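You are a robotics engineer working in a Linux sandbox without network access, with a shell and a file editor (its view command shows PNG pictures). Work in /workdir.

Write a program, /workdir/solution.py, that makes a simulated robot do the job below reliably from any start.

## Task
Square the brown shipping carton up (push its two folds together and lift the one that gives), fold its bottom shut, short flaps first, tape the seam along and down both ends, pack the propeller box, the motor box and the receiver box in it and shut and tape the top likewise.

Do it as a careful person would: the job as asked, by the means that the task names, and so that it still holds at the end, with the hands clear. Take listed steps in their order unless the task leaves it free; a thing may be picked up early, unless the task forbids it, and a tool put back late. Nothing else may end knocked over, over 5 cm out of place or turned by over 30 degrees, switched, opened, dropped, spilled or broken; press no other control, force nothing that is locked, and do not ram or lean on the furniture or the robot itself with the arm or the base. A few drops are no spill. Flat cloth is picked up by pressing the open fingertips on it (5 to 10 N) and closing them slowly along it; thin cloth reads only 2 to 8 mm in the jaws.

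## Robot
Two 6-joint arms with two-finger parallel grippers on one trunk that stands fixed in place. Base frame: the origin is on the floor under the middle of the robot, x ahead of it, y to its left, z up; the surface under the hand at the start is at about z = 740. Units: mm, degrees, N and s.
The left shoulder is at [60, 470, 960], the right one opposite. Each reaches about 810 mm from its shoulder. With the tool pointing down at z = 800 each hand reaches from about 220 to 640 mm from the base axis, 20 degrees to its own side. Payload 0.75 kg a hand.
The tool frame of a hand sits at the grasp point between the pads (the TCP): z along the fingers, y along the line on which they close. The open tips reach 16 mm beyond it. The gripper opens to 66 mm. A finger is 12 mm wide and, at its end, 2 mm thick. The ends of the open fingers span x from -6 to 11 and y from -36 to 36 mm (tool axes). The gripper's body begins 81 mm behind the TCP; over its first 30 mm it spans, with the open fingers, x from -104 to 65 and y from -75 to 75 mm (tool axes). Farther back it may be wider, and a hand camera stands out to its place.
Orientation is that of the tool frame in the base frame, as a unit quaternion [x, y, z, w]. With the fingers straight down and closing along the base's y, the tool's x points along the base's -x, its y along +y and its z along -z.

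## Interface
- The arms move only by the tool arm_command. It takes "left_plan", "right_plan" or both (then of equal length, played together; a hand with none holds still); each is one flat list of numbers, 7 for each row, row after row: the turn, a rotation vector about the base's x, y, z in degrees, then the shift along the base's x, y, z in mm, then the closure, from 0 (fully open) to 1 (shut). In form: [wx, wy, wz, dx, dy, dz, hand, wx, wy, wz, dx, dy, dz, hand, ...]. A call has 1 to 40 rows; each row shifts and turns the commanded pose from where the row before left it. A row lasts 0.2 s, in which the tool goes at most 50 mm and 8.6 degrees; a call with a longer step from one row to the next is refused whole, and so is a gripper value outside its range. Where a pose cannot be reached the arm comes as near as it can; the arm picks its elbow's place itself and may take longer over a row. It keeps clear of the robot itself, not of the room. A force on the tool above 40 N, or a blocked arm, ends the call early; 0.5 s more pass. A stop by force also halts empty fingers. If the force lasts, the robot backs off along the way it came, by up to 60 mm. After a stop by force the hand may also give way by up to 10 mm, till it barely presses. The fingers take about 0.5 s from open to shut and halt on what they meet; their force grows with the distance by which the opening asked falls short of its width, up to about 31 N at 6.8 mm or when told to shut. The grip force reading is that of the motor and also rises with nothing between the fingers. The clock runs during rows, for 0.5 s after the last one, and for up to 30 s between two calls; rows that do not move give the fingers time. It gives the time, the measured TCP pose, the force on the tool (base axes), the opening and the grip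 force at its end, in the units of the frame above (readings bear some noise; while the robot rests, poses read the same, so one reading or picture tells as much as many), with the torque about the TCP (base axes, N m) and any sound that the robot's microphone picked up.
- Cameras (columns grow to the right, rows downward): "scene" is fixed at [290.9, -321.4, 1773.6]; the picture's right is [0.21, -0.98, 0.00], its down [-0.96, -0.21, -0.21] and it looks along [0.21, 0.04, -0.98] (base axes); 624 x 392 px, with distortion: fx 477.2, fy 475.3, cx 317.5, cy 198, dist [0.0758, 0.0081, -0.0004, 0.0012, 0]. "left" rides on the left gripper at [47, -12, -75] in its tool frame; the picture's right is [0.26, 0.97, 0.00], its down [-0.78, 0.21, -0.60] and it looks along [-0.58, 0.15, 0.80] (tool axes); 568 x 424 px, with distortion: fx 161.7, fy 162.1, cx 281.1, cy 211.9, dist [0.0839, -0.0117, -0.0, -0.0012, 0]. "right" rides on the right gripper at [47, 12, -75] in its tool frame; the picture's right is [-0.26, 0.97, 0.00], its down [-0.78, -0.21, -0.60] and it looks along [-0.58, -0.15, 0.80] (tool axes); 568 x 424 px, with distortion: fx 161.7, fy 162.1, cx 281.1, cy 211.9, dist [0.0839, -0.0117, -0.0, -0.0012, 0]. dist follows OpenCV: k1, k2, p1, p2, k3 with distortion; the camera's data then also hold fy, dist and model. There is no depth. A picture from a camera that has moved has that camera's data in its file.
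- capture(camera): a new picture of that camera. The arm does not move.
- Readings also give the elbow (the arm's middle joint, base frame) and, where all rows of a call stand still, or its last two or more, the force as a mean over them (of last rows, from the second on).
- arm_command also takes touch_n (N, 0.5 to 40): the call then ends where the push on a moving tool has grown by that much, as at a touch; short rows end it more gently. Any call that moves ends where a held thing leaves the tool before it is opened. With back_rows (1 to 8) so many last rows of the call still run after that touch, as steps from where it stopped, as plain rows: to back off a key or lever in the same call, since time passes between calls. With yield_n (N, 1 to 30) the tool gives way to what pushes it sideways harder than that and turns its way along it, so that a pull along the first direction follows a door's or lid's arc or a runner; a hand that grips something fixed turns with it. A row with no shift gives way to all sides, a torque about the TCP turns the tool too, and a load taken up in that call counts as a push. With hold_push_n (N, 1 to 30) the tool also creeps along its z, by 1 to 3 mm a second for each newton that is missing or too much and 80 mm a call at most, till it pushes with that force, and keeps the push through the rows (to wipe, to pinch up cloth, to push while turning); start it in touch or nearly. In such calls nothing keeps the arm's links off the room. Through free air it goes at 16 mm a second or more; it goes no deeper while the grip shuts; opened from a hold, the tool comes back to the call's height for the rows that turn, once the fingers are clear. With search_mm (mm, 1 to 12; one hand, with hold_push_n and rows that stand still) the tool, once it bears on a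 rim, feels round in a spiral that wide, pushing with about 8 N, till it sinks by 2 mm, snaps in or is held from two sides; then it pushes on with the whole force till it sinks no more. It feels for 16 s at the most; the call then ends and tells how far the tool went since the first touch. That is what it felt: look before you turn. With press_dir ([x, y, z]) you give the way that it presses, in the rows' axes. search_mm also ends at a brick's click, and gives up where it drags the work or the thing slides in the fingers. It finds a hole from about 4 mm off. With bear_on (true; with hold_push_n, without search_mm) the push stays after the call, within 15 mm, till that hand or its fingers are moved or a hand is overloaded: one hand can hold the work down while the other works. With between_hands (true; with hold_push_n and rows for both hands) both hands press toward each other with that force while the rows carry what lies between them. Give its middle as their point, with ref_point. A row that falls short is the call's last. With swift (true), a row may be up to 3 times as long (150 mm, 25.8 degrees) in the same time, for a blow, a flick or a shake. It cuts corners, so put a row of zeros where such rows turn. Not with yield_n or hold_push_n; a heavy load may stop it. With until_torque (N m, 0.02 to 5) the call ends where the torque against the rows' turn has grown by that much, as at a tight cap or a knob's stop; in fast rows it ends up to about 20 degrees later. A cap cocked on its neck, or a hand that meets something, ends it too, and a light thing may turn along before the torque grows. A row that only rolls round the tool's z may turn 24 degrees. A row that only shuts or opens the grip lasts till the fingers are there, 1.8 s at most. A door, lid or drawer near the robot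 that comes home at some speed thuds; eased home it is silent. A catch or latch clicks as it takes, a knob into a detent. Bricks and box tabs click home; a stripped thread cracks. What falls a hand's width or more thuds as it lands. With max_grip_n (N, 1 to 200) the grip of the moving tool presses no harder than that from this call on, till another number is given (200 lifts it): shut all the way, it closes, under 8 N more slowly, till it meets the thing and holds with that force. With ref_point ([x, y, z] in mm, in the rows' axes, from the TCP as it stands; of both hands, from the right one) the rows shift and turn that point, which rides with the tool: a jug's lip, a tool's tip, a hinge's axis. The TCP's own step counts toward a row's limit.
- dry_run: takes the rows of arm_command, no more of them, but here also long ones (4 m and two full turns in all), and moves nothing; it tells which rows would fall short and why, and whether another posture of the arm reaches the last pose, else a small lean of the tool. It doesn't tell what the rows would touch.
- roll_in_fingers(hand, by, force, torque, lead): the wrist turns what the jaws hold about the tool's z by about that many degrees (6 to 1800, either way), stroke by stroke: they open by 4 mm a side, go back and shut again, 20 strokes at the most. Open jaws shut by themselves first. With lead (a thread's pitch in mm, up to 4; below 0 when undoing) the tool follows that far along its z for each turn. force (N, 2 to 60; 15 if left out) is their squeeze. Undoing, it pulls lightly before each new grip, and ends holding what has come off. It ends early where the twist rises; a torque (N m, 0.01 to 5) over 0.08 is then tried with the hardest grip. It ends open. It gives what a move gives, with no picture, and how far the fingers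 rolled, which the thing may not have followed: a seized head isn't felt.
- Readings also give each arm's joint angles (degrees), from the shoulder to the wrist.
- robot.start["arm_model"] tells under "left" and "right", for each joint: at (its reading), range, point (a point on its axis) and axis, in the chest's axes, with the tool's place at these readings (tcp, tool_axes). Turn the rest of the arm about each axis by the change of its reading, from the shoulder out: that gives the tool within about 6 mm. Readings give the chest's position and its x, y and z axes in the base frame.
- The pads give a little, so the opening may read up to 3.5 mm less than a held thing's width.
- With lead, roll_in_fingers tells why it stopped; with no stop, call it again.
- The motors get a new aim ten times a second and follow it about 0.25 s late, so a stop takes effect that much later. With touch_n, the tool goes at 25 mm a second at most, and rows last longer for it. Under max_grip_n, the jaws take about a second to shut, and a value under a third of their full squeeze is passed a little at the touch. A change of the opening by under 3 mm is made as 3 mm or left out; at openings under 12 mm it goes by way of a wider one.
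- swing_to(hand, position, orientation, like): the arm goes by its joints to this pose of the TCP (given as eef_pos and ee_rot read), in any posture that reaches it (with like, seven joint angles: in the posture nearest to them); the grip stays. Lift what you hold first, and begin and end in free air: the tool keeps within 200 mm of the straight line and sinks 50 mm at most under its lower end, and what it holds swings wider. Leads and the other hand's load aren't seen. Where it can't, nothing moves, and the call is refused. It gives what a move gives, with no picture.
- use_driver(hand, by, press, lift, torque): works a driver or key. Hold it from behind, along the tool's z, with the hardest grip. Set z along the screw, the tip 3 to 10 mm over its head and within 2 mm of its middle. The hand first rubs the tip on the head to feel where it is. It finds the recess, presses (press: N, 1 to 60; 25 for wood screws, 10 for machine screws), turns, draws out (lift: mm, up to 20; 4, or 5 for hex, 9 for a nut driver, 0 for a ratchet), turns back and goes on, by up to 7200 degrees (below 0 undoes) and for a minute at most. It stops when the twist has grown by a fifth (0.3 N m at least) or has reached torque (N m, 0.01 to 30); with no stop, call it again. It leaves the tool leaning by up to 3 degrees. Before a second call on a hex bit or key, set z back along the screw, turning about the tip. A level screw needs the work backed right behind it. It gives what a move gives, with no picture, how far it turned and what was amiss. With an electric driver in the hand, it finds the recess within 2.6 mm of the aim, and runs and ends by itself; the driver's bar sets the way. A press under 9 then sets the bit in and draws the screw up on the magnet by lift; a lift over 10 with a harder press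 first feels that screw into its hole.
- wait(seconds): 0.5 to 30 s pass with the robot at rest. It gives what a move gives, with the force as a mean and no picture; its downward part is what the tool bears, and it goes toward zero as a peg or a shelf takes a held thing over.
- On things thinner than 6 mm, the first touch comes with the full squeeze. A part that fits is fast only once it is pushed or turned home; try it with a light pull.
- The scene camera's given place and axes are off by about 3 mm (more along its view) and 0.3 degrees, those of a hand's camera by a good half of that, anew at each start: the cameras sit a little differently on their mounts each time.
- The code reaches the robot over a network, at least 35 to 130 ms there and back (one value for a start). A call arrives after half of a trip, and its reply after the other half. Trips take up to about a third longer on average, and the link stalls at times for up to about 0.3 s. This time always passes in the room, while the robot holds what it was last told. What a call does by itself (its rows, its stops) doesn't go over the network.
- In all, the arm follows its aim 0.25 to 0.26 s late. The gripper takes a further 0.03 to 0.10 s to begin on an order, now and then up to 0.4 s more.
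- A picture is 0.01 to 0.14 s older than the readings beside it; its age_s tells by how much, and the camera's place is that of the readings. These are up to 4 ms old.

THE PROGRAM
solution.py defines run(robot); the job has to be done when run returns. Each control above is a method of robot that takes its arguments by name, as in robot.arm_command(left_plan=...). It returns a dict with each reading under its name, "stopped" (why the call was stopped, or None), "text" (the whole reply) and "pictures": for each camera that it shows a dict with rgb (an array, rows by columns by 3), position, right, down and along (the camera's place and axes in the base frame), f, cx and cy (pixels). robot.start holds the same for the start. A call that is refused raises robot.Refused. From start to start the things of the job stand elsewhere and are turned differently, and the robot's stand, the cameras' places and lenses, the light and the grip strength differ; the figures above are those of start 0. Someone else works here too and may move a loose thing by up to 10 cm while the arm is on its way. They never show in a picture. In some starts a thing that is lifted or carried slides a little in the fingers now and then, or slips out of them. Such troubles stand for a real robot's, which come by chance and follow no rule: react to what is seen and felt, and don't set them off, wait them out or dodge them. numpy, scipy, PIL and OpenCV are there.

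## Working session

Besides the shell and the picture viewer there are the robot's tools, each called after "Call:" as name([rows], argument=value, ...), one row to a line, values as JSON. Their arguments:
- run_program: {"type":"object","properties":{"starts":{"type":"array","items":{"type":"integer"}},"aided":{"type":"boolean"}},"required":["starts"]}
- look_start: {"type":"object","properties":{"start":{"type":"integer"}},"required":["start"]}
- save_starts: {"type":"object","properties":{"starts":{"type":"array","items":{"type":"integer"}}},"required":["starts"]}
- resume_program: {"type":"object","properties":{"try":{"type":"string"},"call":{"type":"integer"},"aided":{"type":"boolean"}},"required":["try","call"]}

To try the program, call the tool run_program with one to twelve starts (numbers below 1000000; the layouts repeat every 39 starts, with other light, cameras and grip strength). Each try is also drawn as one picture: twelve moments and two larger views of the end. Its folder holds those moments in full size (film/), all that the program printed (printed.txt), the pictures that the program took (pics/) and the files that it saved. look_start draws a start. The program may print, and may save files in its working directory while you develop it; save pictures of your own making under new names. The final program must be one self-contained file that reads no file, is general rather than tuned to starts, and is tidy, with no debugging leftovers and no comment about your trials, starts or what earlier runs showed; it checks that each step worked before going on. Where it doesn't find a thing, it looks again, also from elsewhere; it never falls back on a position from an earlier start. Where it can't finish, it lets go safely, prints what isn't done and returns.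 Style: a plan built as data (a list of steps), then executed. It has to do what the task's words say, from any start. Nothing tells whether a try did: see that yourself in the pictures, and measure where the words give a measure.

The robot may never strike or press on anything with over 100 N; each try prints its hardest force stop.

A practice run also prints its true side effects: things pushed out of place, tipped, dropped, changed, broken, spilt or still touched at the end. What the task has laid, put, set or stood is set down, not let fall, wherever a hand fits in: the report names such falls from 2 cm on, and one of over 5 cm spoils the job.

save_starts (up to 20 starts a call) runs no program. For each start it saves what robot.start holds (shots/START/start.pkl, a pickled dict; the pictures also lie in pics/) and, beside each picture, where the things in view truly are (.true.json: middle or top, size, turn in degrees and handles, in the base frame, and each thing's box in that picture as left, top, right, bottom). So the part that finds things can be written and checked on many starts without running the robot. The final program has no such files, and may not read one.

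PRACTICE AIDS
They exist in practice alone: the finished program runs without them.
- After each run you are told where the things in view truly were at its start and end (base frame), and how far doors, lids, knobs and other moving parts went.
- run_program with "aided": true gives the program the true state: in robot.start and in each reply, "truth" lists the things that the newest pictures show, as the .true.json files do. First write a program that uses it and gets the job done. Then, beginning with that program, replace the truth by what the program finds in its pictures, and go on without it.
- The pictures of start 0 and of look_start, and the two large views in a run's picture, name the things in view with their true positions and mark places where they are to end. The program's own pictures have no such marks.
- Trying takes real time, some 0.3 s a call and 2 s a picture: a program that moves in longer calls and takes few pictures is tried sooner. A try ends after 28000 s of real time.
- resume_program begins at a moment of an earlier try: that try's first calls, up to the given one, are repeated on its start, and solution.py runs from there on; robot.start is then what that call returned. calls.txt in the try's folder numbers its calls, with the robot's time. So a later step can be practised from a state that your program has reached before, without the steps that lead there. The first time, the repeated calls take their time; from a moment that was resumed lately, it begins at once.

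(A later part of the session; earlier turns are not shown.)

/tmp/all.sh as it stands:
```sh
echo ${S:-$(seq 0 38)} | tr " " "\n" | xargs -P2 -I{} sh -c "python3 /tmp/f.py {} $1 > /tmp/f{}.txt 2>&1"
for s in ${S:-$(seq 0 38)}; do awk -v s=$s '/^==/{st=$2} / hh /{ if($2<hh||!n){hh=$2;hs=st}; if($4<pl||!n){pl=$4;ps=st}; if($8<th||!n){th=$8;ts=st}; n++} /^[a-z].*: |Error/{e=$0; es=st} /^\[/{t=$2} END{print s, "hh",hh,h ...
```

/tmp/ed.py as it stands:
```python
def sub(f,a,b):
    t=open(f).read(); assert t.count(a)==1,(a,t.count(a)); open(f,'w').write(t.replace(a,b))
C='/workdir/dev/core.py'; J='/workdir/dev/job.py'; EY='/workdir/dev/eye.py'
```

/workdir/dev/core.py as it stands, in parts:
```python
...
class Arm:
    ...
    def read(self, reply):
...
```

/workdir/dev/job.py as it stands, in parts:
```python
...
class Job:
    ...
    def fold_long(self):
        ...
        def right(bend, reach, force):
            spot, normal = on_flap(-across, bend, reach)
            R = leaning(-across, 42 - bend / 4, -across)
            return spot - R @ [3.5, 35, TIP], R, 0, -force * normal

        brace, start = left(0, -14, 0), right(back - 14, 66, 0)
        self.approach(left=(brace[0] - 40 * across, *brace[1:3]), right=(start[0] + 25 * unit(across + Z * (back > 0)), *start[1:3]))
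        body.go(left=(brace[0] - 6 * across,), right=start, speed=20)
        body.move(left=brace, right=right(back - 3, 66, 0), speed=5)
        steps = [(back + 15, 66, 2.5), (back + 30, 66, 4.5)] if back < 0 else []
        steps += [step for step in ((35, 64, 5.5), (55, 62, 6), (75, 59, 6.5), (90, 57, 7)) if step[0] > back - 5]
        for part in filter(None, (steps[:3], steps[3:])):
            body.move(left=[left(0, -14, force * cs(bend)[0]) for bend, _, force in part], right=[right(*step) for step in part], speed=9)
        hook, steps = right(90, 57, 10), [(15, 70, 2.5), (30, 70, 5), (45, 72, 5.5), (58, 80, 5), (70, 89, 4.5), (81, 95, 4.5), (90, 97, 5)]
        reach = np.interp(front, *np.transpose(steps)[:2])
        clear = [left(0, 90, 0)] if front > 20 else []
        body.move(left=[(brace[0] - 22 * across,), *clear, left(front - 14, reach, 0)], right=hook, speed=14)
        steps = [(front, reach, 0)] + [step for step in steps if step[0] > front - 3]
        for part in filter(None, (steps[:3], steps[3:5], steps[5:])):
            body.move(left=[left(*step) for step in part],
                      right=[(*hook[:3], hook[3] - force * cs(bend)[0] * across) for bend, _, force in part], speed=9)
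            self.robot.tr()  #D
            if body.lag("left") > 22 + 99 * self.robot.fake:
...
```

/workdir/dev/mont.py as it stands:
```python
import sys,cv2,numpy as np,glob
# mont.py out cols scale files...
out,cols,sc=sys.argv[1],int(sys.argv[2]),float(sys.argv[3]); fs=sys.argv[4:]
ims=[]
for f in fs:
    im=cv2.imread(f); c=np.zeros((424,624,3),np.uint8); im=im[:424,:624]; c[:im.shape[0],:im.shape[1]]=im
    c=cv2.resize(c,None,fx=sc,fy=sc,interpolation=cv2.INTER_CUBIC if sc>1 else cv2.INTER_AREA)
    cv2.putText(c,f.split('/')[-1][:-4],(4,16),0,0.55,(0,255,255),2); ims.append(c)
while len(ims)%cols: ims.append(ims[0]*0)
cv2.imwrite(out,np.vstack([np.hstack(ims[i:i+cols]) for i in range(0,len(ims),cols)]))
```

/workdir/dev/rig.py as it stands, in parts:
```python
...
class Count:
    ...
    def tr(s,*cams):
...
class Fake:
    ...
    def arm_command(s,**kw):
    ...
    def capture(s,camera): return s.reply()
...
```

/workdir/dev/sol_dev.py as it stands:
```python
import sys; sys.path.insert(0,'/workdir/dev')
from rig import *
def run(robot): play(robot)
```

```bash
cd /workdir; python3 - <<'E'
import re,glob,numpy as np
L=[];F=[]
for f in sorted(glob.glob('runs/0[89]*/log.txt')+glob.glob('runs/1[01]*/log.txt')):
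    t=open(f).read()
    for m in re.finditer(r'== fold_short\n(.*?)== short_flaps_down\n(.*?)(####|== )',t,re.S):
        ls=[l for l in m[1].split('\n') if l.startswith('[')]
        if len(ls)<8: continue
        e=[np.linalg.norm([float(x) for x in g.split()]) for g in re.findall(r' e\[([^\]]*)\]',ls[-2])]
        c=re.findall(r'carton \[([^\]]*)\]',m[2])
        if c and len(e)==2:
            v=[float(x) for x in c[-1].split()]; L.append((max(e),min(v[5],v[7]),f[5:18]))
print(len(L)); print(sorted(L)[-6:]); print(sorted(L,key=lambda x:x[1])[:8])
E
grep -n "def gun\|pics\|snap" dev/job.py | head; awk '$1>=200 && $1<=258' runs/116_start217/calls.txt | awk '{printf "%s:%s%s ",$1,int($2),substr($4,1,1)}'
```

```text
105
[(np.float64(12.083045973594572), 82.7, '089_start26/l'), (np.float64(12.36931687685298), 89.1, '085_start16/l'), (np.float64(14.45683229480096), 90.0, '083_start2/lo'), (np.float64(27.92848008753788), 0.4, '090_start51/l'), (np.float64(33.391615714128), 0.0, '083_start22/l'), (np.float64(33.61547262794322), 73.6, '117_start55/l')]
[(np.float64(33.391615714128), 0.0, '083_start22/l'), (np.float64(27.92848008753788), 0.4, '090_start51/l'), (np.float64(33.61547262794322), 73.6, '117_start55/l'), (np.float64(6.48074069840786), 80.6, '089_start21/l'), (np.float64(5.744562646538029), 82.0, '085_start11/l'), (np.float64(4.47213595499958), 82.1, '085_start17/l'), (np.float64(12.083045973594572), 82.7, '089_start26/l'), (np.float64(6.782329983125268), 83.2, '085_start6/lo')]
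154:def gun_way(place, spin):
192:def gun_pose(roller, travel, pitch, grip=GUN_GRIP, hand=GUN_TOOL):
1078:            if body.heard[-1:] == ["snap"]:
200:367c 201:375a 202:377a 203:377c 204:378a 205:379a 206:380a 207:381a 208:381c 209:383a 210:383c 211:385a 212:385c 213:386a 214:386c 215:388a 216:388c 217:389a 218:389c 219:390a 220:390c 221:392a 222:392c 223:396a 224:397a 225:398c 226:400a 227:400c 228:402a 229:402c 230:404a 231:404c 232:406a 233:406c 234:408a 235:408c 236:409a 237:409c 238:410a 239:410c 240:412a 241:412c 242:413a 243:413c 244:414a 245:414c 246:415a 247:415c 248:417a 249:417c 250:419a 251:419c 252:420a 253:420c 254:422a 255:422c 256:424a 257:424c 258:429a 
```

```bash
cd /workdir; cat > solution.py <<'E'
def run(robot):
    print(robot.start['text'][-600:])
    for c in ('scene','left','right'):
        r=robot.capture(camera=c)
        print(c,[t for t in r['truth'] if 'tape' in t['name']])
    r=robot.arm_command(right_plan=[0,0,0,-8,3,0,1]*4); print(r['text'][-300:])
    r=robot.arm_command(right_plan=[0,0,0,-3,-10,15,1]*12); print(r['text'][-300:])
    r=robot.capture(camera='scene')
E
```

```text
(no output)
```

Call:
resume_program(try="116_start217", call=256, aided=true)

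```text
start 217: the program ran to its end; ended at 429 s after 6 calls; force stops 0; side effects: spares carton front bottom is still touched; spares gun is still touched; picture: runs/118_start217/film.png
truly, at the start (base frame, mm): brown shipping carton middle [336.0, -79.0, 742.0], turned -102.0 degrees; propeller box middle [423.0, 168.0, 757.0], turned 67.0 degrees; brown shipping carton inside top [292.0, -70.0, 828.0], turned -102.0 degrees; motor box middle [226.0, 160.0, 760.0], turned -127.0 degrees; receiver box middle [558.0, 172.0, 755.0], turned -63.0 degrees; red tape gun middle [475.0, -531.0, 769.0], turned -15.0 degrees; brown shipping carton right top flap middle [383.0, -298.0, 745.0], turned to -0.0 degrees (shut 90.0, open 0.0); brown shipping carton back top flap middle [394.0, -264.0, 752.0], turned to 0.0 degrees (shut 90.0, open 0.0); brown shipping carton right wall middle [295.0, -280.0, 745.0], turned to 2.0 degrees (shut 90.0, open 0.0); brown shipping carton back wall middle [302.0, -245.0, 752.0], turned to 178.0 degrees (shut 90.0, open 0.0); brown shipping carton left wall middle [343.0, -45.0, 749.0], turned to 2.0 degrees (shut 90.0, open 0.0); brown shipping carton left bottom flap middle [255.0, -27.0, 749.0], turned to 0.0 degrees (shut 90.0, open 0.0); brown shipping carton left top flap middle [431.0, -63.0, 749.0], turned to 0.0 degrees (shut 90.0, open 0.0); brown shipping carton back bottom flap middle [210.0, -227.0, 752.0], turned to 0.0 degrees (shut 90.0, open 0.0); brown shipping carton front bottom flap middle [244.0, -60.0, 742.0], turned to 0.0 degrees (shut 90.0, open 0.0); brown shipping carton front top flap middle [428.0, -98.0, 742.0], turned to 0.0 degrees (shut 90.0, open 0.0)
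truly, at the end (base frame, mm): brown shipping carton middle [404.0, -25.0, 876.0], turned 160.0 degrees; propeller box middle [465.0, 283.0, 757.0], turned -180.0 degrees; brown shipping carton inside top [375.0, -107.0, 921.0], turned 160.0 degrees; motor box middle [339.0, 284.0, 760.0], turned -1.0 degrees; receiver box middle [599.0, 280.0, 755.0], turned 0.0 degrees; brown shipping carton front bottom flap middle [390.0, -66.0, 927.0], turned to 90.4 degrees (shut 90.0, open 0.0); red tape gun middle [182.0, -164.0, 1236.0], turned -9.0 degrees; brown shipping carton right bottom flap middle [304.0, -80.0, 921.0], turned to 93.4 degrees (shut 90.0, open 0.0); brown shipping carton right wall middle [263.0, -67.0, 876.0], turned to 92.1 degrees (shut 90.0, open 0.0); brown shipping carton left bottom flap middle [452.0, -136.0, 921.0], turned to 93.2 degrees (shut 90.0, open 0.0); brown shipping carton back bottom flap middle [359.0, -170.0, 964.0], turned to 30.5 degrees (shut 90.0, open 0.0); brown shipping carton front top flap middle [404.0, -25.0, 783.0], turned to -0.4 degrees (shut 90.0, open 0.0); brown shipping carton back wall middle [352.0, -191.0, 876.0], turned to 87.9 degrees (shut 90.0, open 0.0); brown shipping carton right top flap middle [264.0, -67.0, 786.0], turned to 0.9 degrees (shut 90.0, open 0.0); brown shipping carton back top flap middle [352.0, -191.0, 783.0], turned to 0.3 degrees (shut 90.0, open 0.0); leaflet middle [668.0, -140.0, 873.0], turned -86.0 degrees
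truly, parts that move: brown shipping carton right top flap turns from 90 (shut) to 0 (open) degrees: -0 at the start, -0 to 1.3 on the way, 0.9 at the end; brown shipping carton back top flap turns from 90 (shut) to 0 (open) degrees: 0 at the start, -6 to 3 on the way, 0.3 at the end; brown shipping carton right wall turns from 90 (shut) to 0 (open) degrees: 2 at the start, 2 to 135 on the way, 92.1 at the end; brown shipping carton back wall turns from 90 (shut) to 0 (open) degrees: 178 at the start, 45 to 178 on the way, 87.9 at the end; brown shipping carton left wall turns from 90 (shut) to 0 (open) degrees: 2 at the start, 2 to 135 on the way, 92.1 at the end; brown shipping carton left bottom flap turns from 90 (shut) to 0 (open) degrees: 0 at the start, -1.9 to 158.8 on the way, 93.2 at the end; brown shipping carton left top flap turns from 90 (shut) to 0 (open) degrees: 0 at the start, -1 to 0 on the way, -0.9 at the end; brown shipping carton back bottom flap turns from 90 (shut) to 0 (open) degrees: 0 at the start, -62.8 to 68.1 on the way, 30.5 at the end
idth: 65.8
left_finger_force: 0.0
left_joint angles: [43.8, 33.4, 0.0, 77.2, 61.7, 53.6, -90.6]
left_elbow: [214.9, 321.0, 1178.0]
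right_eef_pos: [198.6, -27.0, 1090.4]
right_ee_rot: [-0.604, 0.625, 0.081, 0.488]
right_wrist_force: [-6.5, 2.6, -7.5]
right_ft_torque: [0.01, 0.67, -0.22]
right_width: 22.3
right_finger_force: 33.0
right_joint angles: [83.1, -8.2, 0.0, 112.2, -53.5, 32.0, 30.5]
right_elbow: [61.9, -454.0, 1265.0]
right joints allow a turn about the tool's z of: [150.0, -200.0]
chest position: [-0.4, 0.1, 959.9]
chest axes: [[1.0, 0.0, 0.0003], [0.0, 1.0, 0.0], [-0.0003, 0.0, 1.0]]
scene [{'name': 'red tape gun', 'centre': [238.0, -61.0, 1050.0], 'size': [307.0, 125.0, 58.0], 'yaw': -17.0, 'tilt': 92, 'foot_top_z': [884.0, 1217.0], 'handles': [[192.0, -46.0, 1132.0]]}]
left [{'name': 'red tape gun', 'centre': [238.0, -61.0, 1050.0], 'size': [307.0, 125.0, 58.0], 'yaw': -17.0, 'tilt': 92, 'foot_top_z': [884.0, 1217.0], 'handles': [[192.0, -46.0, 1132.0]]}]
right [{'name': 'red tape gun', 'centre': [238.0, -61.0, 1050.0], 'size': [307.0, 125.0, 58.0], 'yaw': -17.0, 'tilt': 92, 'foot_top_z': [884.0, 1217.0], 'handles': [[192.0, -46.0, 1132.0]]}]
22.3
right_finger_force: 32.8
right_joint angles: [86.9, -8.0, 0.0, 110.8, -56.8, 36.8, 32.2]
right_elbow: [61.0, -453.0, 1265.0]
right joints allow a turn about the tool's z of: [140.0, -200.0]
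chest position: [-0.3, 0.1, 959.9]
chest axes: [[1.0, 0.0, 0.0002], [0.0, 1.0, 0.0], [-0.0002, 0.0, 1.0]]
 22.0
right_finger_force: 33.0
right_joint angles: [96.2, -25.0, 0.0, 91.3, -41.0, 68.9, 5.3]
right_elbow: [68.2, -542.0, 1257.1]
right joints allow a turn about the tool's z of: [170.0, -180.0]
chest position: [-0.3, 0.1, 959.9]
chest axes: [[1.0, 0.0, 0.0002], [0.0, 1.0, 0.0], [-0.0002, 0.0, 1.0]]
```

```bash
cd /workdir; ls runs/118_start217/pics | grep png | tr '\n' ' '; python3 dev/mont.py /tmp/m.png 3 0.85 runs/116_start217/pics/{205_scene,219_scene,326_scene}.png $(ls runs/118_start217/pics/*scene.png | tail -2) $(ls runs/118_start217/pics/*left.png | tail -1)
```

```text
298_scene.png 299_left.png 300_right.png 303_scene.png 
```

View /tmp/m.png

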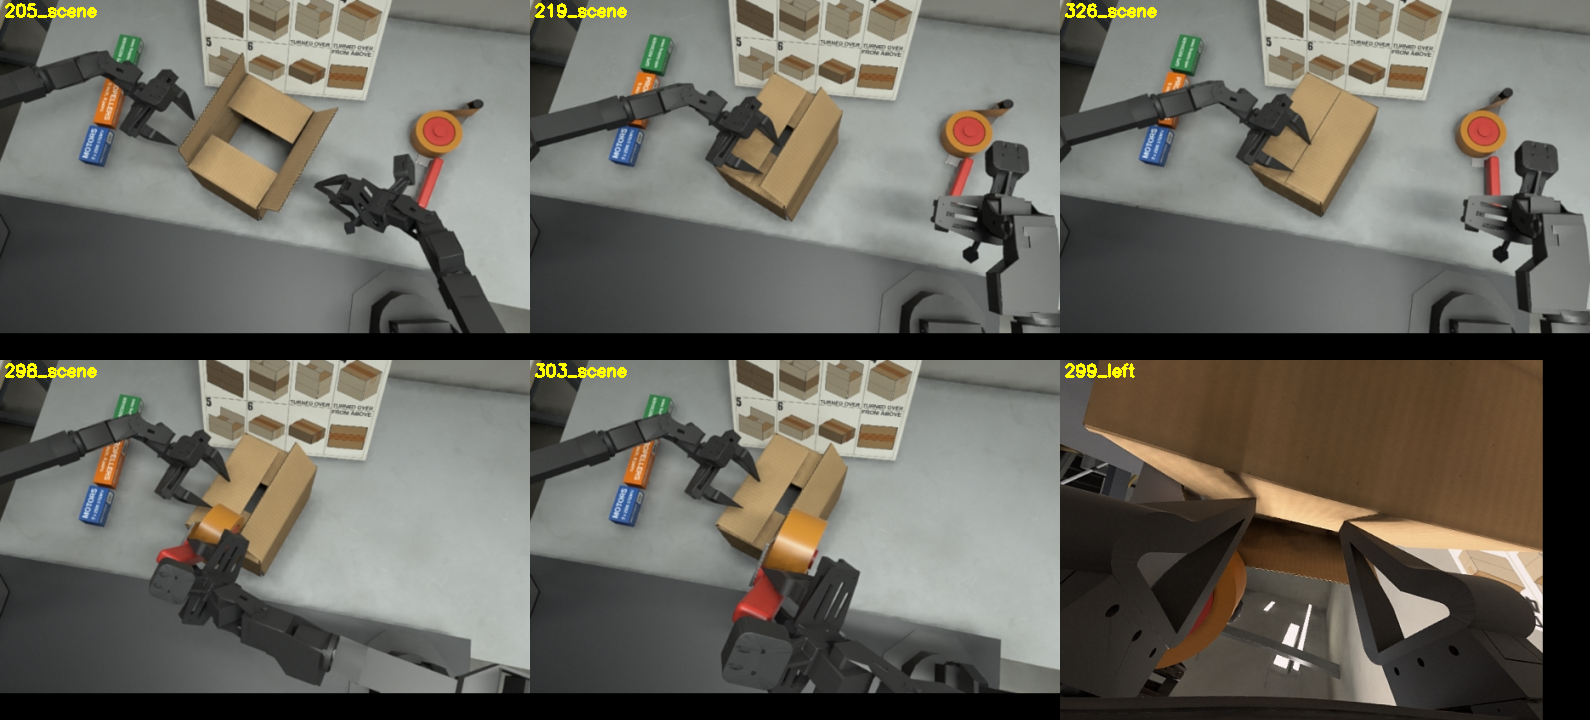

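```bash
cd /workdir; cp dev/sol_dev.py solution.py; cat > /tmp/e6.py <<'E'
exec(open('/tmp/ed.py').read())
sub(J,'''right=[right(*step) for step in part], speed=9)
''','''right=[right(*step) for step in part], speed=9)
            self.robot.tr()  #D
''')
E
python3 /tmp/e6.py; S="22" NOISE=1 NEAR=12 sh /tmp/all.sh
```

```text
22 hh 11 catch_flap plat 10 catch_flap leaf -32 make_room 783s]  
```

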